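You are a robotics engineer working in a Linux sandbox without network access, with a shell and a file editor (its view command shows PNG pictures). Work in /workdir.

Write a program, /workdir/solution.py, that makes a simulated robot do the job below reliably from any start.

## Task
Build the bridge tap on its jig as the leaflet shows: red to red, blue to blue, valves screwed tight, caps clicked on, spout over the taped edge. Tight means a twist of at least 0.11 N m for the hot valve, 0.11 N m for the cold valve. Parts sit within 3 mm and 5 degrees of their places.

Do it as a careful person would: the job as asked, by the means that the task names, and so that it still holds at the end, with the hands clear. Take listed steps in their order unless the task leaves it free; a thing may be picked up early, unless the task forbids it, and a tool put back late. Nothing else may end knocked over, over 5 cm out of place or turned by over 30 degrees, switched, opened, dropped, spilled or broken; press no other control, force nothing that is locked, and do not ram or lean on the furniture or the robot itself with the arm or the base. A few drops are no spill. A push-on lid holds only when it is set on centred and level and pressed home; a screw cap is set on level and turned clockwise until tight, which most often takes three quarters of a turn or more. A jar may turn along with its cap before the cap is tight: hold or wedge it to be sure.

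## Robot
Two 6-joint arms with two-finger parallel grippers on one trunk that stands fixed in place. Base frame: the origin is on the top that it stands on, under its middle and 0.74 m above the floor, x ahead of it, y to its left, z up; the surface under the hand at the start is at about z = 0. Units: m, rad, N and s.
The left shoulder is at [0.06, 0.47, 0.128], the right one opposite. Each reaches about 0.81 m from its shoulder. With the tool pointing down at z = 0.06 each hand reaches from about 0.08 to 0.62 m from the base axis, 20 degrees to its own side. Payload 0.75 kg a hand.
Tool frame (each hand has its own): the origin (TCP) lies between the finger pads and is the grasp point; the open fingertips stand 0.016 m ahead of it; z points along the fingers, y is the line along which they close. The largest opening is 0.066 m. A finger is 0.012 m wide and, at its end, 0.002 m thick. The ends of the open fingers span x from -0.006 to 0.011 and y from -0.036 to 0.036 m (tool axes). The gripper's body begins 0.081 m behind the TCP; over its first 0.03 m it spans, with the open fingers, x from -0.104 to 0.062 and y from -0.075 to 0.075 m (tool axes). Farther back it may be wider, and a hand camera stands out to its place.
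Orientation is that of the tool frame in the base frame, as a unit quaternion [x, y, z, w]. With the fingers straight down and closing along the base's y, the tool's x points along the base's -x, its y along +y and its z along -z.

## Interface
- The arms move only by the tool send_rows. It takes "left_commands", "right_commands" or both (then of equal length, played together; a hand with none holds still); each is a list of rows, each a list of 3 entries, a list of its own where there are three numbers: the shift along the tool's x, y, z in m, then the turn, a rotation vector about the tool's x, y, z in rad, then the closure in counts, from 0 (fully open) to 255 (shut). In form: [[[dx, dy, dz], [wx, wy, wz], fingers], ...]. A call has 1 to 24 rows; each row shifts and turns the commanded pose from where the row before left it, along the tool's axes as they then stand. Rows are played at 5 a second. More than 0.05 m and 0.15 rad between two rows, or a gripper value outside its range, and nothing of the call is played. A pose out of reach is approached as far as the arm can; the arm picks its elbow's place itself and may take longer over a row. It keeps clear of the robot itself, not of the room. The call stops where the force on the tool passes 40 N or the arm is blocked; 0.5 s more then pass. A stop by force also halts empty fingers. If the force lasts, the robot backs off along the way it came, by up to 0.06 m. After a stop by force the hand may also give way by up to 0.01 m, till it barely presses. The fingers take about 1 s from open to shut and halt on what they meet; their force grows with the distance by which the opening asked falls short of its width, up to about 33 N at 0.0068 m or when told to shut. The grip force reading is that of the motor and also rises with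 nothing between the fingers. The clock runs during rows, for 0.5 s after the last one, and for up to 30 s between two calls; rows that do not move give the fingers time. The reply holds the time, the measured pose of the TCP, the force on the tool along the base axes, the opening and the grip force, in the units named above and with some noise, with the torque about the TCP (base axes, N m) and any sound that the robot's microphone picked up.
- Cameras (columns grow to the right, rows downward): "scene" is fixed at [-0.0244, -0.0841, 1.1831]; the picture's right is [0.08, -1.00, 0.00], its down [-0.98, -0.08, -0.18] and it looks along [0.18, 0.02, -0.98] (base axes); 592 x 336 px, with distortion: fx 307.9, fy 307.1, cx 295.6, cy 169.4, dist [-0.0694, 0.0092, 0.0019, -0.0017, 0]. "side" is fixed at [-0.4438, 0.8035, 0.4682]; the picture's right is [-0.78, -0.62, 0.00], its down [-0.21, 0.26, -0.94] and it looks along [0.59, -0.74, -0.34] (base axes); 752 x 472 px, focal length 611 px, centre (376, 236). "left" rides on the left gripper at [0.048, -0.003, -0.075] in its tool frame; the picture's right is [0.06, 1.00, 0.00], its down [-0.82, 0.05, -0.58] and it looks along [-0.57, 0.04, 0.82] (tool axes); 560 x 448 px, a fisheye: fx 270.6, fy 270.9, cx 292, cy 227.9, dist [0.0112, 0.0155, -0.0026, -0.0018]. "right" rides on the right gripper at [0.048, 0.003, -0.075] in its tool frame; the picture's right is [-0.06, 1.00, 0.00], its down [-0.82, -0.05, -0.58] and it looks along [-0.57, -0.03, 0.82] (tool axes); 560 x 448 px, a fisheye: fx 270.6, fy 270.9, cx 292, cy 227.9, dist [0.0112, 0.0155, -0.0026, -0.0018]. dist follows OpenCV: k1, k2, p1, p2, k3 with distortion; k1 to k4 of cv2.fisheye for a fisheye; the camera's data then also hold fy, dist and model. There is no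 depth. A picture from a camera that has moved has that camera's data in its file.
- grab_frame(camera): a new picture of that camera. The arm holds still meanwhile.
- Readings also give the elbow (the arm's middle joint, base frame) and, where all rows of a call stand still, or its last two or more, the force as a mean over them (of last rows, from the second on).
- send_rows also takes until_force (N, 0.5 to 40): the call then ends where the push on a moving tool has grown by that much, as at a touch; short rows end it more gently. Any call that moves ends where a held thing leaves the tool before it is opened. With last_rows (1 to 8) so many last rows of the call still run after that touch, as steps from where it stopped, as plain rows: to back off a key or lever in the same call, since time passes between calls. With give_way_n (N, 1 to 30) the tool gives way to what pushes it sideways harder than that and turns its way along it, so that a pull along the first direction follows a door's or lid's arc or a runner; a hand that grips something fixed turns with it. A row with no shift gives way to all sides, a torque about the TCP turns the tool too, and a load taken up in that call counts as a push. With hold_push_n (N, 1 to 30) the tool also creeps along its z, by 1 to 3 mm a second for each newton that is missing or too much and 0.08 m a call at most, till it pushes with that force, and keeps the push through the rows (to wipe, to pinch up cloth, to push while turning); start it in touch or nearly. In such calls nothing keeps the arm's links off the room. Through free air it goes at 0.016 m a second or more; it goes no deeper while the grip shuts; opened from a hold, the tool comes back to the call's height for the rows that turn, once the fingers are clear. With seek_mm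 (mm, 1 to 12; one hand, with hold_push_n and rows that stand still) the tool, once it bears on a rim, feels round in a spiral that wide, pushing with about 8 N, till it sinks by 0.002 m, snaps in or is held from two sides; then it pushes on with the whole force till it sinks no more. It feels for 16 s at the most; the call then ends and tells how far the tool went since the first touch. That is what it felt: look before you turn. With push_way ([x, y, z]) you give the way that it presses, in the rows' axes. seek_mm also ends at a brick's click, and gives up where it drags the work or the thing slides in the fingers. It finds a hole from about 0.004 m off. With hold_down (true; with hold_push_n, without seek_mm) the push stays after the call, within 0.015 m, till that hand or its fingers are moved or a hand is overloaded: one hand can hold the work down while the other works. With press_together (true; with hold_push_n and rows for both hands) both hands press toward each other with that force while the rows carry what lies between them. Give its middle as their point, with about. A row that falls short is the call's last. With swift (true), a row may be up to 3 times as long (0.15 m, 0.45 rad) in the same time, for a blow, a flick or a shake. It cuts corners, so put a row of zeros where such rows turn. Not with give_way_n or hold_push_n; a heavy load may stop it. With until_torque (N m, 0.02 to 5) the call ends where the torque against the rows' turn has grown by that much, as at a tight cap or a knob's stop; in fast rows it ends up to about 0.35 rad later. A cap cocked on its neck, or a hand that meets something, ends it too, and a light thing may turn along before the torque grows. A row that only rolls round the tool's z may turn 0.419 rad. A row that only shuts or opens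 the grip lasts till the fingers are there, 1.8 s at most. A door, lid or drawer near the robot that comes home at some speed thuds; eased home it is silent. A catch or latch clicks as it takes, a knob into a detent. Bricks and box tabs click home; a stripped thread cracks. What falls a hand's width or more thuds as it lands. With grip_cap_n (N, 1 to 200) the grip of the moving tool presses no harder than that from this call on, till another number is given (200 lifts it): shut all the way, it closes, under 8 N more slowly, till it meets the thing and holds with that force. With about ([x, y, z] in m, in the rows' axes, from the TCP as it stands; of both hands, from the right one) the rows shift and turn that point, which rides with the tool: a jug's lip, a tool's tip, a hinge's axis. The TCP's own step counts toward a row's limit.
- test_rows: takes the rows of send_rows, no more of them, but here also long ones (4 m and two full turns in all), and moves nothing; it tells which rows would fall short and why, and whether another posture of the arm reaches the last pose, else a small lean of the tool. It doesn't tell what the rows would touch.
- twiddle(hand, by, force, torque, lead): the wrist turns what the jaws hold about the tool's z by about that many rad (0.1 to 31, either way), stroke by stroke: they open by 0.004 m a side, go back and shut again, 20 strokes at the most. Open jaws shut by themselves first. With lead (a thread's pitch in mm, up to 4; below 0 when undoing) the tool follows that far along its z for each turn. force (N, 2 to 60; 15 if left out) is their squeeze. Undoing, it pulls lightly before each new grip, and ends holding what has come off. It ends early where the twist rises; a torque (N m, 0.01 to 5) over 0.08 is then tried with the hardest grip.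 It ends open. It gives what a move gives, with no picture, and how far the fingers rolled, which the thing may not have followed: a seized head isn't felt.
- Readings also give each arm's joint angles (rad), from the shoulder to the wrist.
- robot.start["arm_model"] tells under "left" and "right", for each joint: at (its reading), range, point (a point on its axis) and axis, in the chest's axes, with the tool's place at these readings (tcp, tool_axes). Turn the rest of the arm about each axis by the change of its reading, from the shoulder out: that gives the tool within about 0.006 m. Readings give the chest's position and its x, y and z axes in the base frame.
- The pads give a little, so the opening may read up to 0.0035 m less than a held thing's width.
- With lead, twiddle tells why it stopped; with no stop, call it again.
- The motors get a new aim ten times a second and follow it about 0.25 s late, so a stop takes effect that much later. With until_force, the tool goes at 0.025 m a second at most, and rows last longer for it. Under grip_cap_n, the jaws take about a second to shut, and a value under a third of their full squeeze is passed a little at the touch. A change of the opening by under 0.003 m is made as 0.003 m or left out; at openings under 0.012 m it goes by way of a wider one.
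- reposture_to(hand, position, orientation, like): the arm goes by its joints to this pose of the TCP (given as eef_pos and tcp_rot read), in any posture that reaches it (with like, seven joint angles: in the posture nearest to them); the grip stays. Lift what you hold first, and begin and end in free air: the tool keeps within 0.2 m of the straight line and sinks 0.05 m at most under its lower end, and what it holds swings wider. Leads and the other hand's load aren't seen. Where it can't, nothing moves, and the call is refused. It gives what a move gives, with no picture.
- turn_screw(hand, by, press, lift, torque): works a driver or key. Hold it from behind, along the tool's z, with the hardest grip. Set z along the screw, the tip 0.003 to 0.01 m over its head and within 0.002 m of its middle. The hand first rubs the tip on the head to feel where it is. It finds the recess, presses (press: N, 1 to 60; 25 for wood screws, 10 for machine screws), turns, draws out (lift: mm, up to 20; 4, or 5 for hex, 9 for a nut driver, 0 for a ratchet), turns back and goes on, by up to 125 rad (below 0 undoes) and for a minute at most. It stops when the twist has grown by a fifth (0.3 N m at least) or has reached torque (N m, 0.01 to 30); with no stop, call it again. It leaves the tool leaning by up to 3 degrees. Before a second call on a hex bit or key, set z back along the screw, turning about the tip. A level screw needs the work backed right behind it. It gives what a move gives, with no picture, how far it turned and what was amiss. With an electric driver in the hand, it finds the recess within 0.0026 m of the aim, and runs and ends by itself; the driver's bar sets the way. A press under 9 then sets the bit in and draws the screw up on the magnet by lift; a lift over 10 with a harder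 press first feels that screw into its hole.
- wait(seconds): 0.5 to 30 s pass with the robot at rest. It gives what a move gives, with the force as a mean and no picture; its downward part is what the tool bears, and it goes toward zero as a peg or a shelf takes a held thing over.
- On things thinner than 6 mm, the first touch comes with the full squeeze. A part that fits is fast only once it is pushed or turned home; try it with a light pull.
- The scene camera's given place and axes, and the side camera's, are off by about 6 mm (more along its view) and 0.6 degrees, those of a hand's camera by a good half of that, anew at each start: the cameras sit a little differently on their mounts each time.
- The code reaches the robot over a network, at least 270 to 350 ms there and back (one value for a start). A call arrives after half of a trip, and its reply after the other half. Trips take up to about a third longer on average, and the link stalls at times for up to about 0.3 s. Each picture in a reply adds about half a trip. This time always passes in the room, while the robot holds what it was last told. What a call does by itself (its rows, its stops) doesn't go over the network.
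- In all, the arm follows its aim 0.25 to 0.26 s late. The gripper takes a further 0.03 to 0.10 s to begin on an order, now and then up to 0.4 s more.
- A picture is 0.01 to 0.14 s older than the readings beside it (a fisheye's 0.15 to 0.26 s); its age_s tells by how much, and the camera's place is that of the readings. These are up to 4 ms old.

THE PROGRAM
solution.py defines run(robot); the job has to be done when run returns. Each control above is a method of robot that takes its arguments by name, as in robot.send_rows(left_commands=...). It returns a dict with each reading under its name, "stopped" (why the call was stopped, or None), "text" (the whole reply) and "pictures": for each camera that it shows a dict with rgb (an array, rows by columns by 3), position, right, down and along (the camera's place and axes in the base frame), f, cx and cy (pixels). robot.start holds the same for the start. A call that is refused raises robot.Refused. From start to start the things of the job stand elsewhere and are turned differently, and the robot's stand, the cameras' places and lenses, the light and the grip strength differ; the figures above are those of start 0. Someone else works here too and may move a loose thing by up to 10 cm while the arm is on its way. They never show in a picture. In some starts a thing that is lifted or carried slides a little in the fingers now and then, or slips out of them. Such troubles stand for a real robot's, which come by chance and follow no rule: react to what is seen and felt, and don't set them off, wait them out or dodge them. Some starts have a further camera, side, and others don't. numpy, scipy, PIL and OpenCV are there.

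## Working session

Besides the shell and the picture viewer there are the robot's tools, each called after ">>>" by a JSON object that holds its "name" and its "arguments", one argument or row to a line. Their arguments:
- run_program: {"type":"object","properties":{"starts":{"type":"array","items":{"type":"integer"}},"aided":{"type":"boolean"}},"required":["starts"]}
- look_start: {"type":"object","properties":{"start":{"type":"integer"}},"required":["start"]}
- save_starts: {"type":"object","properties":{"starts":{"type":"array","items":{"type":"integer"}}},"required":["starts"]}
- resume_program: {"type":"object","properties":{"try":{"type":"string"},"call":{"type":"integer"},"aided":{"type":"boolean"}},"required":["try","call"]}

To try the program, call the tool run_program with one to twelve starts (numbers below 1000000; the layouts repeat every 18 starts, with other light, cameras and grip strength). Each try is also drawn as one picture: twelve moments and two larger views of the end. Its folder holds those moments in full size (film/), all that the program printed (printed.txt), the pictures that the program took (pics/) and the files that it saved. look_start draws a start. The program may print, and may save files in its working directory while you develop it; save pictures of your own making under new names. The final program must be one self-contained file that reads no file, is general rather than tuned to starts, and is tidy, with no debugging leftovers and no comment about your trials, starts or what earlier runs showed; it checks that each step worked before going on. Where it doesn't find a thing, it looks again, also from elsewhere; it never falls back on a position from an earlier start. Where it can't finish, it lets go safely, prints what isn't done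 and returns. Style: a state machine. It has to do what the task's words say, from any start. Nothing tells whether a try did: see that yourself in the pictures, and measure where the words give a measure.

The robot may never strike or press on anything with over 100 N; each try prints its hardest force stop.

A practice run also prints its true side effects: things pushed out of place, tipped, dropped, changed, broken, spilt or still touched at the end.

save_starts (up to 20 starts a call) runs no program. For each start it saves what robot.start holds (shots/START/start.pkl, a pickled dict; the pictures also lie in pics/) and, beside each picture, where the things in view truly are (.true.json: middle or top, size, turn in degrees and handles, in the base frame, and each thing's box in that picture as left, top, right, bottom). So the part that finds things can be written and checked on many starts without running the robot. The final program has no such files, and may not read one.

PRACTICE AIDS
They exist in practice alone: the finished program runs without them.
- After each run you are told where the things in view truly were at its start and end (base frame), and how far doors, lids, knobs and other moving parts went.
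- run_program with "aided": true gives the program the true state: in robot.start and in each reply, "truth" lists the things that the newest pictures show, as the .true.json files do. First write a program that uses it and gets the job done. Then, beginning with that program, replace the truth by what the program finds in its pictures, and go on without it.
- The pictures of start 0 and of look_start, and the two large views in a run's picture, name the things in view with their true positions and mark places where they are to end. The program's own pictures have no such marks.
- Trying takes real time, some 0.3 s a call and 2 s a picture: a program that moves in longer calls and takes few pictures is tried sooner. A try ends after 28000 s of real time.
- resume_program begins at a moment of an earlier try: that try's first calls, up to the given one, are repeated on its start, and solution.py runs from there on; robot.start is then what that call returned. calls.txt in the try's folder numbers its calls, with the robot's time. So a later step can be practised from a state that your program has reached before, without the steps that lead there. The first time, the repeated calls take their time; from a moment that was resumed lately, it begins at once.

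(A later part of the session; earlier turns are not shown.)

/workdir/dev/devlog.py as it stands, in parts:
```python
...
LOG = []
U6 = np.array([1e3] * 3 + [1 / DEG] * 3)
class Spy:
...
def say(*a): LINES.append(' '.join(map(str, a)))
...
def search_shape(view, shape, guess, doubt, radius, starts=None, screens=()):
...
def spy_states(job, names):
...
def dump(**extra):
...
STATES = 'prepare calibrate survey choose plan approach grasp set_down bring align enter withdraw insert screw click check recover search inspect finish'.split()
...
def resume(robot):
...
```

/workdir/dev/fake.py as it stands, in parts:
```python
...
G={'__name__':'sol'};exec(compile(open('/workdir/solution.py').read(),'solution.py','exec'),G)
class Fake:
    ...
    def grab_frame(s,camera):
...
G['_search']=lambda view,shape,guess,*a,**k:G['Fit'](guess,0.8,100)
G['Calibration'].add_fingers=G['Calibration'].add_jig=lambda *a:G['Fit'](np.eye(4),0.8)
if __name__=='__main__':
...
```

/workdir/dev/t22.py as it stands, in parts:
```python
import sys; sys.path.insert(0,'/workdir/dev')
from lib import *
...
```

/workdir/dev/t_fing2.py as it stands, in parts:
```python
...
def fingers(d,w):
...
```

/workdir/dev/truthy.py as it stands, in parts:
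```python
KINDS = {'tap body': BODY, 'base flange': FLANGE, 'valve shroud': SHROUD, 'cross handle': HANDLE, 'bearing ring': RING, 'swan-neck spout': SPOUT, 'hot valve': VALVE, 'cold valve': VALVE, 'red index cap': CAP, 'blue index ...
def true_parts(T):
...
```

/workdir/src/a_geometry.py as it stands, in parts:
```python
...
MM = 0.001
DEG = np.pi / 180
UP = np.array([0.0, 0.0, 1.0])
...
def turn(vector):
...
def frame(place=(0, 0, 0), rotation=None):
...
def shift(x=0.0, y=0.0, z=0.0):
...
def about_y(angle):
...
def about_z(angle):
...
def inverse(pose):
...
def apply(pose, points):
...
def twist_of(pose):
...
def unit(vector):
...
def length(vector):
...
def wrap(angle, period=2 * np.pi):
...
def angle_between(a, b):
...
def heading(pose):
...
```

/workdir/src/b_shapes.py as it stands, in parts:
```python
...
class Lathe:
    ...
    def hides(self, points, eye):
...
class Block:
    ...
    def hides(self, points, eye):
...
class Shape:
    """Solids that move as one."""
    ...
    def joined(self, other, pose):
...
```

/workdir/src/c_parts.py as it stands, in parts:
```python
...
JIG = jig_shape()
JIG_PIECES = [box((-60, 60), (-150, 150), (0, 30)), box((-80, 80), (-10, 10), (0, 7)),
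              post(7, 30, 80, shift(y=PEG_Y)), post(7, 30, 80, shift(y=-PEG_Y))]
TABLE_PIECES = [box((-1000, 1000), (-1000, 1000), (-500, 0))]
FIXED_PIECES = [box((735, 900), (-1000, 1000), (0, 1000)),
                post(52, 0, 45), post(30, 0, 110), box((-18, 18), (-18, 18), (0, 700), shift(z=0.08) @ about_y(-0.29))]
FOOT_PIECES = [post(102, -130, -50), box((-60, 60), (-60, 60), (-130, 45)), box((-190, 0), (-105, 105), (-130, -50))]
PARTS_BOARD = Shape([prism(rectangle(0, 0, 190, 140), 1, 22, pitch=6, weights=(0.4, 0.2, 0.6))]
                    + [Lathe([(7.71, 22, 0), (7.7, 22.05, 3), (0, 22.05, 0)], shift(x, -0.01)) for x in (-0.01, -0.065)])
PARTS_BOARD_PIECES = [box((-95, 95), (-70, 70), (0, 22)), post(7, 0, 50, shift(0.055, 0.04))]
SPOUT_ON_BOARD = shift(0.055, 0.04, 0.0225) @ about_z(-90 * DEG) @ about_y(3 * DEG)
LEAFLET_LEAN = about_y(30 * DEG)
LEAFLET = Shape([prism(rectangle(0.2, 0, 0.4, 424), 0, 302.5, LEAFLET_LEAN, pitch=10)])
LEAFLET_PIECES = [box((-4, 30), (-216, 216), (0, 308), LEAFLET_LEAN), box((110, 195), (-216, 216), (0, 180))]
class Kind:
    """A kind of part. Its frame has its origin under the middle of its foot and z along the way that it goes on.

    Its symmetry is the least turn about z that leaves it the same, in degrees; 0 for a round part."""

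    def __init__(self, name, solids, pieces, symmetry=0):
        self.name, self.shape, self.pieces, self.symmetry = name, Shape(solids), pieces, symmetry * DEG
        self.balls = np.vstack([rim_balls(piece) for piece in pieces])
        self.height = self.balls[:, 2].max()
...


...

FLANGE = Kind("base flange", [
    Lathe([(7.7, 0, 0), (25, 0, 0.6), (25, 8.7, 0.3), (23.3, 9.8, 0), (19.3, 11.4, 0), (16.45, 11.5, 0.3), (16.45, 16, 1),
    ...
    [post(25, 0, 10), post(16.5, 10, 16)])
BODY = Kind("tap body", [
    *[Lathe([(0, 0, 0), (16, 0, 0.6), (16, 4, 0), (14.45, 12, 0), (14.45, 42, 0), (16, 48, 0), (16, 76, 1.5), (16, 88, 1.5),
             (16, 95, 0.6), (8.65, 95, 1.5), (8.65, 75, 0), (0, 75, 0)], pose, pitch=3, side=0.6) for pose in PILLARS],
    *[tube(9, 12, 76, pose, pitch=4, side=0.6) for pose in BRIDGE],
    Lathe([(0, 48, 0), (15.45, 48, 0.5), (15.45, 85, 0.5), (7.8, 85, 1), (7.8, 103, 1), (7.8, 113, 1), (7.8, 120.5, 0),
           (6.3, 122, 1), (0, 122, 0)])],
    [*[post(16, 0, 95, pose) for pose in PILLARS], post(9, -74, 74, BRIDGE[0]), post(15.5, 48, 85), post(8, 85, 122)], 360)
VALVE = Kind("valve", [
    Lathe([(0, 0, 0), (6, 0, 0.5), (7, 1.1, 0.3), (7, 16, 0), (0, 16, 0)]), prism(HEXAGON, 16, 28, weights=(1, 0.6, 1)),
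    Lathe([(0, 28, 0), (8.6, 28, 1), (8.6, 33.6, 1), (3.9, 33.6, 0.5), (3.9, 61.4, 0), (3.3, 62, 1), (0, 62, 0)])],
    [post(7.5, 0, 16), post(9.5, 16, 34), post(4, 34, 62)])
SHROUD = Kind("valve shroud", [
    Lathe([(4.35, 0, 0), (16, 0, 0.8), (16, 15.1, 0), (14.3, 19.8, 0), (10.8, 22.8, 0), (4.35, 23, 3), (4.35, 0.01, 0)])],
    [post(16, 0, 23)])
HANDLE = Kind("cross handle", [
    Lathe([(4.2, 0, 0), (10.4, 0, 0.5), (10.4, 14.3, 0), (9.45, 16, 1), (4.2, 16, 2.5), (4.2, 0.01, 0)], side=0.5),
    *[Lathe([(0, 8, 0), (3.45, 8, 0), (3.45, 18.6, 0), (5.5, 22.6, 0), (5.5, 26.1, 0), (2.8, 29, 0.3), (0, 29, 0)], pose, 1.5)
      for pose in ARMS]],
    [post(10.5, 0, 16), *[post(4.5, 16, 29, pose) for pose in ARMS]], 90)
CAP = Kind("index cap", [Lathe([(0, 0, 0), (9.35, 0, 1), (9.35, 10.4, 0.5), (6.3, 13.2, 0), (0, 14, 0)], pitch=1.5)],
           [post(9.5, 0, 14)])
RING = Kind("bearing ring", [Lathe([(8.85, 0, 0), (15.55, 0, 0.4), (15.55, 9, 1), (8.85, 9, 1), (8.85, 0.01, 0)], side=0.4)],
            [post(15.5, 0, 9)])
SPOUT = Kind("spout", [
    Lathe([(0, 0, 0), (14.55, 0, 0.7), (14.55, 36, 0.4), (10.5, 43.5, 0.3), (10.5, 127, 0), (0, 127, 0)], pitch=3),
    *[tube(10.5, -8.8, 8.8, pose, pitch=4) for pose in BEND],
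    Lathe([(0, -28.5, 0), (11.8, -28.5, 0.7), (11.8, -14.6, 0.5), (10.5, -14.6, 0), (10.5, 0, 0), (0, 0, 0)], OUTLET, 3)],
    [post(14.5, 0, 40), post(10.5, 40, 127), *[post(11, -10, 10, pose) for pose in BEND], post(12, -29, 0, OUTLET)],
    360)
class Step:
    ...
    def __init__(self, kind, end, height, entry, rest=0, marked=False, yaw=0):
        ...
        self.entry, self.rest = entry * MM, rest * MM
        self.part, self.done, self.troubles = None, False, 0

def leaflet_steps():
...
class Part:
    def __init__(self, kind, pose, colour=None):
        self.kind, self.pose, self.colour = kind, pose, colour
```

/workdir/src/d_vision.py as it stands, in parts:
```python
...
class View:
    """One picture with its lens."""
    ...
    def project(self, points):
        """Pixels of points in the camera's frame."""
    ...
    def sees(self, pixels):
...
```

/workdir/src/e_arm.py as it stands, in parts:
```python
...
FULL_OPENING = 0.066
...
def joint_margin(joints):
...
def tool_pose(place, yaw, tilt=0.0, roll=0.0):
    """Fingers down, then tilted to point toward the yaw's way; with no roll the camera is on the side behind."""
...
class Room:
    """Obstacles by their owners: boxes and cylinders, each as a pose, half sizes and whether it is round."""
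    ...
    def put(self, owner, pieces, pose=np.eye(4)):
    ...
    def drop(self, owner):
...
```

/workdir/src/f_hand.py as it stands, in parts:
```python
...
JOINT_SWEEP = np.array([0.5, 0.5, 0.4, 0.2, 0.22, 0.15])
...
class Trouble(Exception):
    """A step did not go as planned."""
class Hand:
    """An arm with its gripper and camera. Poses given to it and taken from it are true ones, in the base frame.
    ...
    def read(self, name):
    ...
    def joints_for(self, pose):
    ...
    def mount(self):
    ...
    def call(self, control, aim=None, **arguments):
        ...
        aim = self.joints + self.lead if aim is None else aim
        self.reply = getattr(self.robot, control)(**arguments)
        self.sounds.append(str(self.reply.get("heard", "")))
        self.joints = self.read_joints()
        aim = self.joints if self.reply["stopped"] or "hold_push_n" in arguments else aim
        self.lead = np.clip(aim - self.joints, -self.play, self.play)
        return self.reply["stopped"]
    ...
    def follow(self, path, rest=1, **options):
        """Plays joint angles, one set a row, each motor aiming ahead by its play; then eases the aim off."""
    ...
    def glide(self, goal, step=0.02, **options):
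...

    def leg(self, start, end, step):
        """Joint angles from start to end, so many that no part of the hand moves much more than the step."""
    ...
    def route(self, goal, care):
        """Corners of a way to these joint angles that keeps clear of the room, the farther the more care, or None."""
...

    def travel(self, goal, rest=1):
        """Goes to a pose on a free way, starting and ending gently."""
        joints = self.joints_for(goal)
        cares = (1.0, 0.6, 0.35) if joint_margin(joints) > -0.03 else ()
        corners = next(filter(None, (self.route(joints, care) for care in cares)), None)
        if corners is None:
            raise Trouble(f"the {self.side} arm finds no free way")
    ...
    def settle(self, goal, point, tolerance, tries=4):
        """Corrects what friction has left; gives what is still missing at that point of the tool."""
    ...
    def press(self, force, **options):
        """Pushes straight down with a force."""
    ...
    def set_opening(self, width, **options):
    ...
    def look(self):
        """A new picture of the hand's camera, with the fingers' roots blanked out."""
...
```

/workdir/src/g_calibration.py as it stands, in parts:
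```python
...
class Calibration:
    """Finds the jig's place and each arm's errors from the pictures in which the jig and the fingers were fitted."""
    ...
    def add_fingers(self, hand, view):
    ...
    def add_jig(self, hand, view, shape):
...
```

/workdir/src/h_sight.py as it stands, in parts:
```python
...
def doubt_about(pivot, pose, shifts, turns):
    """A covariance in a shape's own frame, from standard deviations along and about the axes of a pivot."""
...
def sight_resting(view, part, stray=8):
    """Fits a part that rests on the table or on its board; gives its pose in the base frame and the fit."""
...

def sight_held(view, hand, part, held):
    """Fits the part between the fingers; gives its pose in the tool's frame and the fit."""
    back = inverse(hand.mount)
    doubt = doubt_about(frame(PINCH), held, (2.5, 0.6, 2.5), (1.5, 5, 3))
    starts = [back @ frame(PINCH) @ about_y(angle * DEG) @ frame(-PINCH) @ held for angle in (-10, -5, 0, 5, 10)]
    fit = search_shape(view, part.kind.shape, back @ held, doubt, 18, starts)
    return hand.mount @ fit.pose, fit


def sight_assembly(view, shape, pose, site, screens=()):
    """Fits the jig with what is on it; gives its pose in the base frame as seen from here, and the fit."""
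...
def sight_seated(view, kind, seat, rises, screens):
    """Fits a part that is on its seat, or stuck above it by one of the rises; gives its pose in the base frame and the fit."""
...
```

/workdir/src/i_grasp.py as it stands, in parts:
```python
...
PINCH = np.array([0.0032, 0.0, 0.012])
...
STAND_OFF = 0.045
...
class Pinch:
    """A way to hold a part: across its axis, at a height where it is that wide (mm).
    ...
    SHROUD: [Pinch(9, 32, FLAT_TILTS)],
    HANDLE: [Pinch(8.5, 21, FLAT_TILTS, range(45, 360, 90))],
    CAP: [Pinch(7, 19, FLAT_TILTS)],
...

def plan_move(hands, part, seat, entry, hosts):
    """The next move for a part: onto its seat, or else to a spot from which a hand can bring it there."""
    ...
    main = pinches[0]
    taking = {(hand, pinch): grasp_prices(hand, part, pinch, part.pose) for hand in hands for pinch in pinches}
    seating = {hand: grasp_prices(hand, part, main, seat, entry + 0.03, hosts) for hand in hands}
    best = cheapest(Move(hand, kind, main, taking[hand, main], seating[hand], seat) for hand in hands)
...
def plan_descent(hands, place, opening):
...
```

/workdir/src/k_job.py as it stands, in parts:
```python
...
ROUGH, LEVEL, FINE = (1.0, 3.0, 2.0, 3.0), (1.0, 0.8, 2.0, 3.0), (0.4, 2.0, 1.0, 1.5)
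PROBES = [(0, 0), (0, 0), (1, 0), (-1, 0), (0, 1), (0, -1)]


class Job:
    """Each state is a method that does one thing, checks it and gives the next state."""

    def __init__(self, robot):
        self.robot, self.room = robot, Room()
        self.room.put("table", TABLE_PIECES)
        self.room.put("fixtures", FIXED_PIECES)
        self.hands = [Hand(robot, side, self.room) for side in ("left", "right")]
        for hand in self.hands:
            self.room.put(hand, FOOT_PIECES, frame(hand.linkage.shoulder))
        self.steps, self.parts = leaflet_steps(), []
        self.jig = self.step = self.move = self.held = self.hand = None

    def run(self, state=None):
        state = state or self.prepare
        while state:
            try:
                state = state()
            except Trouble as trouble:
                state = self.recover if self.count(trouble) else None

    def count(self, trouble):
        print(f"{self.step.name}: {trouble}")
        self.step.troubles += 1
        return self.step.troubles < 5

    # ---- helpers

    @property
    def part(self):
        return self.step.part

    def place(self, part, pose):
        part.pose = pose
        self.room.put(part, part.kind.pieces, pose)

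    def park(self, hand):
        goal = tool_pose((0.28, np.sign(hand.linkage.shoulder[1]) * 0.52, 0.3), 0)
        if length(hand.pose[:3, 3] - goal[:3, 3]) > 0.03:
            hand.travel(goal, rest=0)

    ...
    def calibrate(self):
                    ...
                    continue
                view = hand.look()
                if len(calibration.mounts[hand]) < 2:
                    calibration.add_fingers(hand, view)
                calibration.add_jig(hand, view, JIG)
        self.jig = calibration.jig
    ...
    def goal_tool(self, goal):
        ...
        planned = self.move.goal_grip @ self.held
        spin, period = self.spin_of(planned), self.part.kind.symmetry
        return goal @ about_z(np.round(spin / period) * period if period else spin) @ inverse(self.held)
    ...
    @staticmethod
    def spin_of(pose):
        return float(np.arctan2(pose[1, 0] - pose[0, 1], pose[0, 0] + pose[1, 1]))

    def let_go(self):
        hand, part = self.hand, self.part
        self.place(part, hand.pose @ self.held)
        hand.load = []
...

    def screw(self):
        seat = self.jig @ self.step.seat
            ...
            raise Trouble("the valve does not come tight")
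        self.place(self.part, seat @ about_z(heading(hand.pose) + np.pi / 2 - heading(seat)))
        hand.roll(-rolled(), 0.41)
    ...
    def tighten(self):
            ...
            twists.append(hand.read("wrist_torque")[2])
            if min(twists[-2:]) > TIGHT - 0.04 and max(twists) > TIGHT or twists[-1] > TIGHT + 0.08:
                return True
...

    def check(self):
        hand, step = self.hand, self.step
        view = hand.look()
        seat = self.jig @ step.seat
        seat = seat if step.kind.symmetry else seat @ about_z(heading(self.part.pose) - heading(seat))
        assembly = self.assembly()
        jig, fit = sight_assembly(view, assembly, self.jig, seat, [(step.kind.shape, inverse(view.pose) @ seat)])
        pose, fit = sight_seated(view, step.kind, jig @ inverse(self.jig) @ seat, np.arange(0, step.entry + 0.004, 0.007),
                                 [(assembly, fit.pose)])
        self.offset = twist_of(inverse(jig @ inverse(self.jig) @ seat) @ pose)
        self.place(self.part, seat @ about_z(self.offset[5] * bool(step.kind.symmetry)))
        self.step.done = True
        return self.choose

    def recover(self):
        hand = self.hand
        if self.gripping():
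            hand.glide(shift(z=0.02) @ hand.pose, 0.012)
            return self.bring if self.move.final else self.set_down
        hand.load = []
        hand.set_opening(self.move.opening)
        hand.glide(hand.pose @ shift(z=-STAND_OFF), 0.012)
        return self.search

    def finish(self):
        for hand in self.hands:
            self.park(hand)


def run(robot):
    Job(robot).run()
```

```bash
cd /workdir && python3 - <<'E'
import re
def sub(p,*pairs):
    s=open(p).read()
    for a,b in pairs:
        assert s.count(a)==1,(p,a,s.count(a)); s=s.replace(a,b)
    open(p,'w').write(s)
open('dev/sub.py','w').write('''def sub(p,*pairs):
    p='/workdir/'+p;s=open(p).read()
    for a,b in pairs:
        assert s.count(a)==1,(p,a,s.count(a)); s=s.replace(a,b)
    open(p,'w').write(s)
''')
sub('src/c_parts.py',
('''    Its symmetry is the least turn about z that leaves it the same, in degrees; 0 for a round part."""

    def __init__(self, name, solids, pieces, symmetry=0):
        self.name, self.shape, self.pieces, self.symmetry = name, Shape(solids), pieces, symmetry * DEG
''','''    Its clarity is the share of its edges that a picture shows as a rule; chrome mirrors what is round it.
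    Its symmetry is the least turn about z that leaves it the same, in degrees; 0 for a round part."""

    def __init__(self, name, clarity, solids, pieces, symmetry=0):
        self.name, self.clarity, self.shape, self.pieces, self.symmetry = name, clarity, Shape(solids), pieces, symmetry * DEG
'''),
('Kind("base flange", [','Kind("base flange", 0.76, ['),('Kind("tap body", [','Kind("tap body", 0.7, ['),('Kind("valve", [','Kind("valve", 0.66, ['),
('Kind("valve shroud", [','Kind("valve shroud", 0.72, ['),('Kind("cross handle", [','Kind("cross handle", 0.54, ['),
('Kind("index cap", [','Kind("index cap", 0.8, ['),('Kind("bearing ring", [','Kind("bearing ring", 0.8, ['),('Kind("spout", [','Kind("spout", 0.7, ['),
("self.part, self.done, self.troubles = None, False, 0","self.part, self.fast, self.done, self.troubles = None, False, False, 0"),
('''    def __init__(self, kind, pose, colour=None):
        self.kind, self.pose, self.colour = kind, pose, colour''','''    """A part that has been seen, and how surely."""

    def __init__(self, kind, pose, colour=None, merit=1.0):
        self.kind, self.pose, self.colour, self.merit = kind, pose, colour, merit

    @property
    def middle(self):
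        return apply(self.pose, self.kind.middle)'''))
sub('src/f_hand.py',
('''        self.reply = getattr(self.robot, control)(**arguments)
''','''        try:
            self.reply = getattr(self.robot, control)(**arguments)
        except self.robot.Refused as refusal:
            raise Trouble(f"the robot refused a call: {refusal}") from refusal
'''))
sub('src/i_grasp.py',
("HANDLE: [Pinch(8.5, 21, FLAT_TILTS, range(45, 360, 90))]","HANDLE: [Pinch(8.5, 21, {0: 0.0, 10: 0.1, 20: 1.5}, range(45, 360, 90))]"),
('''    taking = {(hand, pinch): grasp_prices(hand, part, pinch, part.pose) for hand in hands for pinch in pinches}
''','''    near = hosts if over(part.pose, seat) else ()
    taking = {(hand, pinch): grasp_prices(hand, part, pinch, part.pose, hosts=near) for hand in hands for pinch in pinches}
'''),
('''def plan_move(''','''def over(pose, seat, reach=0.012):
    return length(pose[:2, 3] - seat[:2, 3]) < reach


def plan_move('''))
sub('src/h_sight.py',
('''def sight_held(view, hand, part, held):
    """Fits the part between the fingers; gives its pose in the tool's frame and the fit."""
    back = inverse(hand.mount)
    doubt = doubt_about(frame(PINCH), held, (2.5, 0.6, 2.5), (1.5, 5, 3))
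    starts = [back @ frame(PINCH) @ about_y(angle * DEG) @ frame(-PINCH) @ held for angle in (-10, -5, 0, 5, 10)]
    fit = search_shape(view, part.kind.shape, back @ held, doubt, 18, starts)
    return hand.mount @ fit.pose, fit
''','''def sight_held(view, hand, kind, held, screens):
    """Fits the part between the fingers, where it may have slid or swung; gives its pose in the tool's frame and the fit."""
    back, down, fits = inverse(hand.mount), -hand.pose[2, :3] * [1, 0, 1], []
    for slid in (0, 0.006, 0.012):
        guess = frame(slid * down) @ held
        doubt = doubt_about(frame(PINCH), guess, (2.5, 0.6, 2.5), (1.5, 5, 3))
        starts = [back @ frame(PINCH) @ about_y(angle * DEG) @ frame(-PINCH) @ guess for angle in (-10, -5, 0, 5, 10)]
        fits.append(search_shape(view, kind.shape, back @ guess, doubt, 18, starts, screens))
    fit = max(fits, key=lambda fit: fit.score - 0.004 * fit.surprise ** 2 + 0.04 * (fit is fits[0]))
    return hand.mount @ fit.pose, fit
'''))
E
cat >> src/j_find.py <<'E'


CLEAR_WAY = turn((0, -8 * DEG, 0)) @ UP
VIEW_TURNS = np.array([tool_pose((0, 0, 0), yaw * DEG, tilt * DEG) for yaw in range(0, 360, 20) for tilt in range(-30, 51, 10)])


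def in_the_open(room, points, eyes, without):
    """Whether nothing of the room stands between each point and the eye."""
    shares = np.linspace(0.15, 1, 26)[:, None] ** 2
    line = points[..., None, :] + shares * (eyes - points)[..., None, :]
    return room.gaps(np.dstack([line, np.zeros(line.shape[:2])]), without, 0.01) > 0


def viewpoints(hand, point, distance, slant, without):
    """Tool poses from which the camera sees a point past the fingers, at about that slant from above, with their prices."""
    poses = np.vstack([VIEW_TURNS] * 3)
    ways = poses[:, :3, :3] @ CLEAR_WAY
    scales = np.repeat([1.0, 0.82, 1.2], len(VIEW_TURNS))
    eyes = point - distance * scales[:, None] * ways
    poses[:, :3, 3] = eyes - poses[:, :3, :3] @ hand.mount[:3, 3]
    joints = hand.joints_for(poses)
    good = np.nonzero(joint_margin(joints) > 0.06)[0]
    gaps = hand.gaps(joints[good], FULL_OPENING)
    prices = (4 * np.square(np.arccos(-ways[good, 2]) - slant) + 0.5 * (scales[good] != 1) + 3 * np.exp(-gaps / 0.012)
              + 0.8 * np.linalg.norm((joints[good] - hand.joints) * JOINT_SWEEP, axis=1)
              + 3 * ~in_the_open(hand.room, point, eyes[good], without))
    return [(price, hand, poses[i]) for price, i, gap in zip(prices, good, gaps) if gap > 0.012]


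def shown(view, room, spots, without):
    """Which spots a picture shows well enough to find a part there."""
    eye = view.pose[:3, 3]
    ways = spots - eye
    clear = (np.linalg.norm(ways, axis=1) < 0.46) & (unit(ways)[:, 2] < -0.6)
    for offset in grid((-0.02, 0.02), (-0.02, 0.02), 0.04):
        seen = apply(inverse(view.pose), spots + offset)
        clear &= view.sees(view.project(seen))
        for screen, place in view.screens:
            clear &= ~screen.hides(apply(inverse(place), seen), inverse(place)[:3, 3])
    clear[clear] = in_the_open(room, spots[clear] + 0.01 * UP, eye, without)
    return clear


def table_spots(hands):
    """Spots of the bare table that a hand can reach."""
    spots = grid((-0.06, 0.66), (-0.56, 0.56), 0.02)
    reach = np.min([np.linalg.norm((spots - hand.linkage.shoulder)[:, :2], axis=1) for hand in hands], axis=0)
    furniture = Room()
    furniture.things = {owner: pieces for owner, pieces in hands[0].room.things.items() if not isinstance(owner, Part)}
    balls = np.stack([np.column_stack([spots + height * UP, np.zeros(len(spots))]) for height in (0.01, 0.05)], 1)
    return spots[(reach < 0.68) & (furniture.gaps(balls, ["table"]) > 0.004)]
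E
python3 - <<'E'
import sys; sys.path.insert(0,'/workdir/dev')
from sub import sub
s=open('/workdir/src/k_job.py').read()
a=s.index('class Job:');b=s.index('    def screw(self):');c=s.index('    def check(self):')
screw=s[b:c]
head='''class Job:
    """Each state is a method that does one thing, checks it and gives the next state."""

    def __init__(self, robot):
        self.robot, self.room = robot, Room()
        self.room.put("table", TABLE_PIECES)
        self.room.put("fixtures", FIXED_PIECES)
        self.hands = [Hand(robot, side, self.room) for side in ("left", "right")]
        for hand in self.hands:
            self.room.put(hand, FOOT_PIECES, frame(hand.linkage.shoulder))
        self.steps, self.parts, self.furniture = leaflet_steps(), [], {}
        self.hand, self.step = self.hands[0], self.steps[0]
        self.jig = self.move = self.held = self.seat = self.aim = self.unseen = self.near = None
        self.probes, self.second_look = [], False

    def run(self, state=None):
        state = state or self.prepare
        while state:
            try:
                state = state()
            except Trouble as trouble:
                state = self.recover if self.count(trouble) else self.give_up

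    def count(self, trouble):
        print(f"{self.step.name}: {trouble}")
        self.step.troubles += 1
        return self.step.troubles < PATIENCE

    # ---- what is known

    @property
    def part(self):
        return self.step.part

    def place(self, part, pose):
        part.pose = pose
        self.room.put(part, part.kind.pieces, pose)

    def forget(self, part):
        self.parts.remove(part)
        self.room.drop(part)

    def seated(self):
        return [step.part for step in self.steps if step.done]

    def loose(self, step):
        """The loose parts that would do for a step, the surest first, and how many such steps are left."""
        wanted = (step.kind, step.colour)
        parts = [part for part in self.parts if (part.kind, part.colour) == wanted and part not in self.seated()]
        return (sorted(parts, key=lambda part: -part.merit),
                sum((other.kind, other.colour) == wanted and not other.done for other in self.steps))

    def all_known(self):
        return all(len(parts) >= count for parts, count in map(self.loose, self.steps))

    def hosts(self):
        return ["jig"] + [part for part in self.seated() if part.kind is BODY or over(part.pose, self.jig @ self.step.seat)]

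    def assembly(self):
        shape = JIG
        for part in self.seated():
            shape = shape.joined(part.kind.shape, inverse(self.jig) @ part.pose)
        return shape

    # ---- moving the hands

    def park(self, hand):
        goal = tool_pose((0.28, np.sign(hand.linkage.shoulder[1]) * 0.52, 0.3), 0)
        if length(hand.pose[:3, 3] - goal[:3, 3]) > 0.03:
            hand.travel(goal, rest=0)

    def use(self, hand):
        for other in self.hands:
            if other is not hand:
                self.park(other)
        self.hand = hand
        return hand

    def look_at(self, point, distance, slant=0.0, without=()):
        """Brings a hand's camera to where it sees a point; after a trouble the choice of the place varies."""
        chance = np.random.default_rng(self.step.troubles)
        choices = [(price + 0.4 * (hand is not self.hand) + min(self.step.troubles, 1) * chance.random(), hand, pose)
                   for each in self.hands for price, hand, pose in viewpoints(each, point, distance, slant, ["table", *without])]
        for _, hand, pose in sorted(choices, key=lambda choice: choice[0])[:6]:
            if self.use(hand).way_to(pose):
                if hand.closure:
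                    hand.set_opening(FULL_OPENING)
                hand.travel(pose)
                return True
        return False

    # ---- states: getting to know the table

    def prepare(self):
        for hand in self.hands:
            self.park(hand)
        view = View(self.robot.grab_frame(camera="scene")["pictures"]["scene"])
        for name, (shape, middle, spots, yaws, pieces) in FURNITURE.items():
            self.furniture[name], score = find_furniture(view, shape, middle, spots, yaws)
            self.room.put(name, pieces, self.furniture[name])
        spout = Part(SPOUT, None)
        self.parts = [spout]
        self.place(spout, self.furniture["parts board"] @ SPOUT_ON_BOARD)
        return self.calibrate

    def calibrate(self):
        calibration = Calibration(self.hands, self.furniture["jig"])
        for hand in self.hands:
            self.use(hand)
            side = np.sign(hand.linkage.shoulder[1])
            for x, y, z, yaw, tilt, roll in JIG_VIEWS:
                pose = tool_pose(apply(calibration.jig, (x, side * y, z)), side * yaw * DEG, tilt * DEG, side * roll * DEG)
                if hand.way_to(pose):
                    hand.travel(pose)
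                    view = hand.look()
                    if len(calibration.mounts[hand]) < 2:
                        calibration.add_fingers(hand, view)
                    calibration.add_jig(hand, view, JIG)
        if min(map(len, calibration.sightings.values())) < 4:
            raise Trouble("the hands' cameras do not find the jig")
        self.jig = calibration.jig
        correction = self.jig @ inverse(self.furniture["jig"])
        for name, pose in self.furniture.items():
            self.furniture[name] = correction @ pose
            self.room.put(name, FURNITURE[name][-1], self.furniture[name])
        for part in self.parts:
            self.place(part, correction @ part.pose)
        return self.start_search()

    def start_search(self, near=None):
        self.unseen, self.near = table_spots(self.hands), near
        return self.search

    def search(self):
        """Looks at one more stretch of the table, near where a part was lost first, till all the parts are known."""
        if self.all_known() or not len(self.unseen):
            return self.choose
        spots = self.unseen
        apart = np.linalg.norm(spots[:, None] - spots, axis=2)
        worth = np.ones(len(spots)) if self.near is None else np.exp(-np.linalg.norm((spots - self.near)[:, :2], axis=1) / 0.08)
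        best = (np.exp(-(apart / 0.13) ** 4) @ worth).argmax()
        left = apart[best] > 0.03
        if self.look_at(spots[best] + 0.01 * UP, 0.3):
            view = self.hand.look()
            clear = shown(view, self.room, spots, ["table"])
            self.take_stock(view, spots[clear])
            left &= ~clear
        self.unseen = spots[left]
        return self.search

    # ---- states: fetching a part

    def choose(self):
        left = [step for step in self.steps if not step.done]
        if not left:
            return self.finish
        self.step = left[0]
        parts, count = self.loose(self.step)
        self.step.part = max(parts[:count], key=lambda part: part.pose[1, 3], default=None)
        if self.part is None:
            raise Trouble("the part is not to be seen")
        return self.plan

    def plan(self):
        self.move = plan_move(self.hands, self.part, self.jig @ self.step.seat, self.step.entry, self.hosts())
        return self.approach

    def approach(self):
        hand, part = self.use(self.move.hand), self.part
        hand.set_opening(self.move.opening)
        hand.travel(part.pose @ self.move.grip @ shift(z=-STAND_OFF))
        pose, fit = sight_resting(hand.look(), part)
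        if fit.score < 0.68 * part.kind.clarity:
            raise Trouble("the part is not where it was")
        self.place(part, pose)
        return self.grasp

    def grasp(self):
        hand, part, seat = self.hand, self.part, self.jig @ self.step.seat
        goal = part.pose @ self.move.grip
        hand.glide(goal @ shift(z=-0.021), 0.01)
        hand.settle(goal @ shift(z=-0.021), PINCH, ROUGH, 2)
        hand.glide(shift(z=0.001) @ goal, 0.007)
        if length(hand.settle(goal, PINCH, LEVEL, 3)) > 0.005:
            raise Trouble("the fingers do not get round the part")
        self.held = inverse(hand.pose) @ part.pose
        self.held[1, 3] -= apply(self.held, UP * self.move.pinch.height)[1]
        hand.set_opening(0)
        self.check_grip()
        self.room.drop(part)
        self.hold(self.held)
        rise = seat[2, 3] + self.step.entry + HOVER - part.pose[2, 3] if over(part.pose, seat) else 0.042
        hand.glide(shift(z=rise) @ hand.pose, 0.012, rest=0)
        self.check_grip()
        return self.bring if self.move.final else self.set_down

    def gripping(self):
        return self.hand.closure == 255 and -5 * MM < self.hand.opening - self.move.pinch.width < 3.5 * MM

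    def check_grip(self):
        if not self.gripping():
            raise Trouble("the part is not between the fingers")

    def hold(self, held):
        balls = self.part.kind.balls
        self.held, self.hand.load = held, [np.column_stack([apply(held, balls[:, :3]), balls[:, 3]])]

    def look_at_held(self):
        self.check_grip()
        view = self.hand.look()
        held, fit = sight_held(view, self.hand, self.part.kind, self.held, [(self.assembly(), inverse(view.pose) @ self.jig)])
        if fit.score < 0.55 * self.part.kind.clarity:
            raise Trouble("the part has shifted in the fingers")
        self.hold(held)
        return view

    def goal_tool(self, goal):
        """The tool's pose that has the held part at a goal, turned as planned as far as the part's symmetry allows."""
        spin, period = spin_of(self.move.goal_grip @ self.held), self.part.kind.symmetry
        return goal @ about_z(np.round(spin / period) * period if period else spin) @ inverse(self.held)

    def set_down(self):
        hand = self.hand
        hand.travel(shift(z=0.03) @ self.goal_tool(self.move.goal))
        self.look_at_held()
        goal = self.goal_tool(self.move.goal)
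        hand.glide(shift(z=0.008) @ goal, 0.01)
        hand.settle(goal, PINCH, (4.0, 0.8, 2.0, 5.0), 3)
        self.let_go()
        self.place(self.part, self.move.goal @ about_z(spin_of(inverse(self.move.goal) @ self.part.pose)))
        return self.plan

    def let_go(self):
        hand = self.hand
        self.place(self.part, hand.pose @ self.held)
        hand.load = []
        hand.set_opening(self.move.goal_opening)
        hand.back_off(STAND_OFF)

    # ---- states: putting a part on

    def bring(self):
        hand, step = self.hand, self.step
        hand.travel(shift(z=step.entry + HOVER) @ self.goal_tool(self.jig @ step.seat))
        self.probes, hand.sounds = list(PROBES), []
        return self.align

    def align(self):
        hand, step = self.hand, self.step
        view = self.look_at_held()
        screens = [(step.kind.shape, inverse(hand.mount) @ self.held)]
        self.seat = sight_assembly(view, self.assembly(), self.jig, self.jig @ step.seat, screens)[0] @ step.seat
        x, y = self.probes.pop(0)
        ahead = unit((hand.pose[:3, 0] + hand.pose[:3, 2]) * [1, 1, 0])
        self.aim = frame(MM * (x * ahead + y * np.cross(UP, ahead))) @ self.goal_tool(self.seat)
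        hand.glide(shift(z=step.entry + 0.007) @ self.aim, 0.008)
        hand.settle(shift(z=step.entry + 0.004) @ self.aim, self.held[:3, 3], FINE, 6)
        return self.enter

    def height(self):
        """How far the held part's foot is above its seat."""
        return (self.hand.pose @ self.held)[2, 3] - self.seat[2, 3]

    def entered(self):
        return self.height() < self.step.entry - 0.0035

    def enter(self):
        hand, step = self.hand, self.step
        for depth in (0.007, 0.006):
            hand.settle(shift(z=step.entry - depth) @ self.aim, self.held[:3, 3], FINE, 1)
            if self.entered():
                break
        else:
            if step.kind is not CAP:
                hand.press(8, seek_mm=3)
        self.look_at_held()
        upright = angle_between((hand.pose @ self.held)[:3, 2], UP) < 5 * DEG or self.height() < step.entry - 0.009
        return self.insert if self.entered() and upright or self.clicked() else self.withdraw

    def withdraw(self):
        self.check_grip()
        self.hand.glide(shift(z=self.step.entry + HOVER - self.height()) @ self.hand.pose, 0.008)
        if not self.probes:
            raise Trouble("the part does not go on")
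        return self.align

    def insert(self):
        hand, step = self.hand, self.step
        self.aim, stride = self.goal_tool(self.seat), 0.009
        while self.height() > step.rest + 0.005:
            before = self.height()
            hand.glide(shift(z=max(before - stride, step.rest + 0.001)) @ self.aim, 0.006)
            stride = 0.016
            if self.height() > before - 0.002:
                break
        for force in (12, 21, 29) if step.kind is CAP else (5, 12):
            if self.clicked():
                break
            hand.press(force)
            if step.kind is not CAP and self.height() < step.rest + 0.002:
                break
        self.look_at_held()
        if self.height() > max(step.rest + 0.0035, min(step.entry - 0.012, 0.012)) and not self.clicked():
            return self.withdraw
        if step.kind in (HANDLE, SPOUT):
            hand.settle(shift(z=self.height()) @ self.goal_tool(self.seat), self.held[:3, 3], (1.0, 2.0, 2.0, 0.7), 2)
        self.let_go()
        step.fast = self.clicked()
        return self.check

    def clicked(self):
        return self.step.kind is CAP and any("snap" in sound or "click" in sound for sound in self.hand.sounds)

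    def click(self):
        """Presses a cap home with the shut fingers."""
        top = apply(self.jig @ self.step.seat, UP * CAP.height)
        hand, goal, way_out = plan_descent(self.hands, top + 0.022 * UP, 0)
        self.use(hand).set_opening(0)
        hand.travel(way_out @ goal)
        goal = frame(self.drift(self.jig @ self.step.seat) - goal[:3, :3] @ (PINCH * [1, 0, 0])) @ goal
        hand.glide(shift(z=0.004) @ goal, 0.012)
        hand.settle(goal, PINCH, LEVEL, 3)
        hand.sounds = []
        for force in (6, 20, 30, 30):
            if not self.clicked():
                hand.press(force)
        self.step.fast = self.clicked()
        hand.glide(shift(z=0.006) @ goal, 0.012, rest=0)
        hand.glide(way_out @ goal, 0.012)
        hand.set_opening(WRENCH_OPENING)
        if not self.step.fast:
            raise Trouble("the cap does not click")
        return self.check

    def drift(self, seat):
        """How far a seat lies, as seen from here, from where it is taken to be."""
        view = self.hand.look()
        screens = [(self.part.kind.shape, inverse(view.pose) @ self.part.pose)]
        jig = sight_assembly(view, self.assembly(), self.jig, seat, screens)[0]
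        return (jig @ inverse(self.jig) @ seat - seat)[:3, 3]

'''
screw=screw.replace('''        view = hand.look()
        jig, fit = sight_assembly(view, self.assembly(), self.jig, seat, [(VALVE.shape, inverse(view.pose) @ self.part.pose)])
        goal = frame(apply(jig @ inverse(self.jig), place) - place) @ goal
''','''        goal = frame(self.drift(seat)) @ goal
''').replace("self.spin_of(","spin_of(").replace('''        self.place(self.part, seat @ about_z(heading(hand.pose)''','''        self.step.fast = True
        self.place(self.part, seat @ about_z(heading(hand.pose)''').replace("if min(twists[-2:]) > TIGHT - 0.04 and max(twists) > TIGHT or twists[-1] > TIGHT + 0.08:","if min(twists[-2:]) > TIGHT - 0.04 and max(twists) > TIGHT + 0.02 or twists[-1] > TIGHT + 0.08:")
tail='''    def check(self):
        """Measures how the part sits on its seat."""
        step, kind = self.step, self.step.kind
        view, assembly = self.hand.look(), self.assembly()
        seat = self.jig @ step.seat
        seat = seat if kind.symmetry else seat @ about_z(heading(self.part.pose) - heading(seat))
        jig, fit = sight_assembly(view, assembly, self.jig, seat, [(kind.shape, inverse(view.pose) @ seat)])
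        there = jig @ inverse(self.jig) @ seat
        pose, fit = sight_seated(view, kind, there, np.arange(0, step.entry + 0.004, 0.007), [(assembly, fit.pose)])
        self.offset = offset = twist_of(inverse(there) @ pose)
        found, rise, spin = fit.score > 0.6 * kind.clarity, offset[2], wrap(offset[5], kind.symmetry or 2 * np.pi)
        if found:
            self.place(self.part, seat @ shift(z=max(rise, 0) * (rise > 2 * MM)) @ about_z(spin))
            if kind in (VALVE, CAP) and not step.fast and rise < step.rest + 0.004:
                return self.screw if kind is VALVE else self.click
            if rise < 2 * MM and length(offset[3:5]) < 4.5 * DEG and (kind is not SPOUT or abs(spin) < 3.2 * DEG):
                step.done, self.second_look = True, False
                return self.choose
        self.second_look = not self.second_look
        if self.second_look:
            return self.revisit
        if not found:
            return self.lose()
        step.fast = False
        return self.plan if self.count("the part does not sit right") else self.give_up

    def revisit(self):
        if not self.look_at(apply(self.jig @ self.step.seat, self.step.kind.middle / 2), 0.17, 40 * DEG, [self.part, *self.hosts()]):
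            raise Trouble("no camera gets a view of the seat")
        return self.check

    # ---- states: after a trouble, and at the end

    def lose(self):
        part, self.step.part, self.step.fast = self.part, None, False
        if part:
            self.forget(part)
        return self.start_search(part and part.middle)

    def recover(self):
        hand = self.hand
        if self.jig is None:
            return self.prepare
        if hand.load and self.gripping():
            hand.back_off(0.02, UP)
            return self.bring if self.move.final else self.set_down
        if hand.load:
            self.place(self.part, hand.pose @ self.held)
            hand.load = []
        if hand.closure == 255:
            hand.set_opening(self.move.opening)
        hand.back_off(STAND_OFF)
        return self.revisit if self.part and over(self.part.pose, self.jig @ self.step.seat, 0.025) else self.lose()

    def give_up(self):
        print("Not done: " + ", ".join(step.name for step in self.steps if not step.done))
        return self.finish

    def finish(self):
        for hand in self.hands:
            try:
                self.park(hand)
            except Trouble as trouble:
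                print(trouble)


def run(robot):
    Job(robot).run()
'''
open('/workdir/src/k_job.py','w').write(s[:a].replace("PROBES =","PATIENCE = 6\nPROBES =")+head+screw+tail)
open('/workdir/src/a_geometry.py','a').write('''

def spin_of(pose):
    """The turn about z of a pose that may lean a little."""
    return float(np.arctan2(pose[1, 0] - pose[0, 1], pose[0, 0] + pose[1, 1]))
''')
sub('src/f_hand.py',('''    def travel(self, goal, rest=1):
        """Goes to a pose on a free way, starting and ending gently."""
        joints = self.joints_for(goal)
        cares = (1.0, 0.6, 0.35) if joint_margin(joints) > -0.03 else ()
        corners = next(filter(None, (self.route(joints, care) for care in cares)), None)
''','''    def way_to(self, goal):
        joints = self.joints_for(goal)
        cares = (1.0, 0.6, 0.35) if joint_margin(joints) > -0.03 else ()
        return next(filter(None, (self.route(joints, care) for care in cares)), None)

    def travel(self, goal, rest=1):
        """Goes to a pose on a free way, starting and ending gently."""
        corners = self.way_to(goal)
'''),('''    def leg(self''','''    def back_off(self, distance, way=None):
        """Draws back along the fingers, or another way, as far as the joints allow."""
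        start = self.pose
        path = self.line(start, frame(distance * (-start[:3, 2] if way is None else way)) @ start, 0.012)
        jumps = np.abs(np.diff(np.vstack([self.joints, path]), axis=0)).max(1)
        path = path[np.cumsum((joint_margin(path) < -0.06) | (jumps > 0.8)) == 0]
        if len(path):
            self.follow(path)

    def leg(self'''))
sub('src/j_find.py',('''CLEAR_WAY =''','''FURNITURE = {
    "jig": (JIG, 0.03 * UP, grid((0.15, 0.45), (-0.3, 0.3), 0.15), range(-16, 17, 8), JIG_PIECES),
    "parts board": (PARTS_BOARD.joined(SPOUT.shape, SPOUT_ON_BOARD), 0.03 * UP, grid((0.2, 0.5), (-0.45, 0.45), 0.15),
                    range(0, 360, 9), PARTS_BOARD_PIECES),
    "leaflet": (LEAFLET, apply(LEAFLET_LEAN, 0.15 * UP), grid((0.4, 0.55), (-0.3, 0.3), 0.15), range(-12, 13, 6), LEAFLET_PIECES)}
CLEAR_WAY ='''))
E
cat > dev/aided.py <<'E'
class DevJob(Job):
    def calibrate(self):
        r = super().calibrate(); self.count_views = 0
        say('jig', self.jig[:3, 3] * 1e3, *[h.errors * 1e3 for h in self.hands]); say('furniture', {k: (v[:2, 3] * 1e3, round(heading(v) / DEG)) for k, v in self.furniture.items()})
        return r
    def all_known(self): return super().all_known() and self.count_views >= 9
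    def take_stock(self, view, spots):
        self.count_views += 1; view.entry.update(spots=spots, room=dict((k, v) for k, v in self.room.things.items() if isinstance(k, str)), furniture=dict(self.furniture))
        say(f'  #{LOG[-1]["n"]} view {self.hand.side} at', view.pose[:3, 3] * 1e3, 'shows', len(spots), 'of', len(self.unseen))
        T = [t for t in self.robot.truth if t['name'] in KINDS and t['foot_top_z'][0] < 0.02 and len(spots) and np.linalg.norm(spots[:, :2] - t['centre'][:2], axis=1).min() < 0.02]
        for t, p in zip(T, true_parts(T)):
            if not any(o.kind is p.kind and length(o.middle - p.middle) < 0.015 for o in self.parts):
                self.parts.append(p); self.place(p, p.pose)
                if self.near is not None: say('  SEARCH', t['name'], t['centre'], t['foot_top_z'], t['yaw'], t['tilt'])
    def enter(self):
        r = super().enter(); say('  entered', r.__name__, 'depth %.1f' % ((self.step.entry - self.height()) * 1e3), 'lean %.1f' % (angle_between((self.hand.pose @ self.held)[:3, 2], UP) / DEG)); return r
    def let_go(self):
        if self.move.final: say('  foot-seat', twist_of(inverse(self.seat) @ self.hand.pose @ self.held)[:3] * 1e3, 'lean %.1f' % (angle_between((self.hand.pose @ self.held)[:3, 2], UP) / DEG))
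        super().let_go()
    def tighten(self):
        n = len(LOG); r = super().tighten(); say('  TIGHTEN', r, [e['r'][self.hand.side + '_wrist_torque'][2] for e in LOG[n:]], self.hand.opening); return r
    def count(self, trouble):
        say('  TROUBLE', trouble); return super().count(trouble)
    def check(self):
        s = self.part.pose; k = self.part.kind; r = super().check()
        c = min(self.robot.truth, key=lambda t: (KINDS.get(t['name']) is not k, length(np.array(t['centre'][:2]) - s[:2, 3])))
        say('  TRUTH', c['name'], np.array(c['centre']) * 1e3, c['foot_top_z'], 'yaw', c['yaw'], 'tilt', c['tilt'], 'seen', self.offset * U6, r.__name__)
        return r
def run(robot):
    job = resume(robot) if SNAP else DevJob(Spy(robot)); spy_states(job, [s for s in STATES if hasattr(job, s)])
    try: job.run(getattr(job, SNAP[0])) if SNAP else job.run()
    except Exception as e: say(traceback.format_exc()[-700:]); print('ENDED', job.robot.tag, repr(e))
    dump(jig=job.jig)
E
sed -i "s/^STATES = .*/STATES = 'prepare calibrate search choose plan approach grasp set_down bring align enter withdraw insert screw click check revisit recover inspect nudge give_up finish'.split()/" dev/devlog.py
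python3 - <<'E'
import sys; sys.path.insert(0,'/workdir/dev')
from sub import sub
sub('dev/fake.py',("G['Calibration'].add_fingers=G['Calibration'].add_jig=lambda *a:G['Fit'](np.eye(4),0.8)","G['Calibration'].add_fingers=lambda *a:None\nG['Calibration'].add_jig=lambda s,h,*a:s.sightings[h].append(0)\nG['sight_seated']=lambda v,k,seat,*a:(seat,G['Fit'](seat,0.8,100))"))
E
dev/mk.sh aided.py; export OMP_NUM_THREADS=1 OPENBLAS_NUM_THREADS=1; python3 dev/fake.py 4; grep -E "view|TROUBLE|furn|Error|File|finish" /tmp/trace.txt | cut -c 1-200
```

```text
cpu 29
furniture {'jig': (array([287.4,  55.6]), 0), 'parts board': (array([ 404.4, -229.5]), -94), 'leaflet': (array([484.9, 200.9]), 0)}
  #40 view right at [ 125.2 -190.9  309.8] shows 319 of 1529
  #43 view left at [328.  386.7 309.8] shows 304 of 1210
  #45 view left at [ 90.5 240.  309.8] shows 216 of 906
  #49 view right at [ 533.7 -429.   312.6] shows 175 of 690
  #51 view right at [ 555.8 -169.1  306.9] shows 165 of 515
  #54 view right at [ 250.5 -480.   309.8] shows 86 of 350
  #56 view right at [  30.5 -320.   309.8] shows 65 of 264
  #61 view left at [-30.1 196.8 310.4] shows 52 of 199
  #64 view left at [474.2 109.2 311.4] shows 29 of 147
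```

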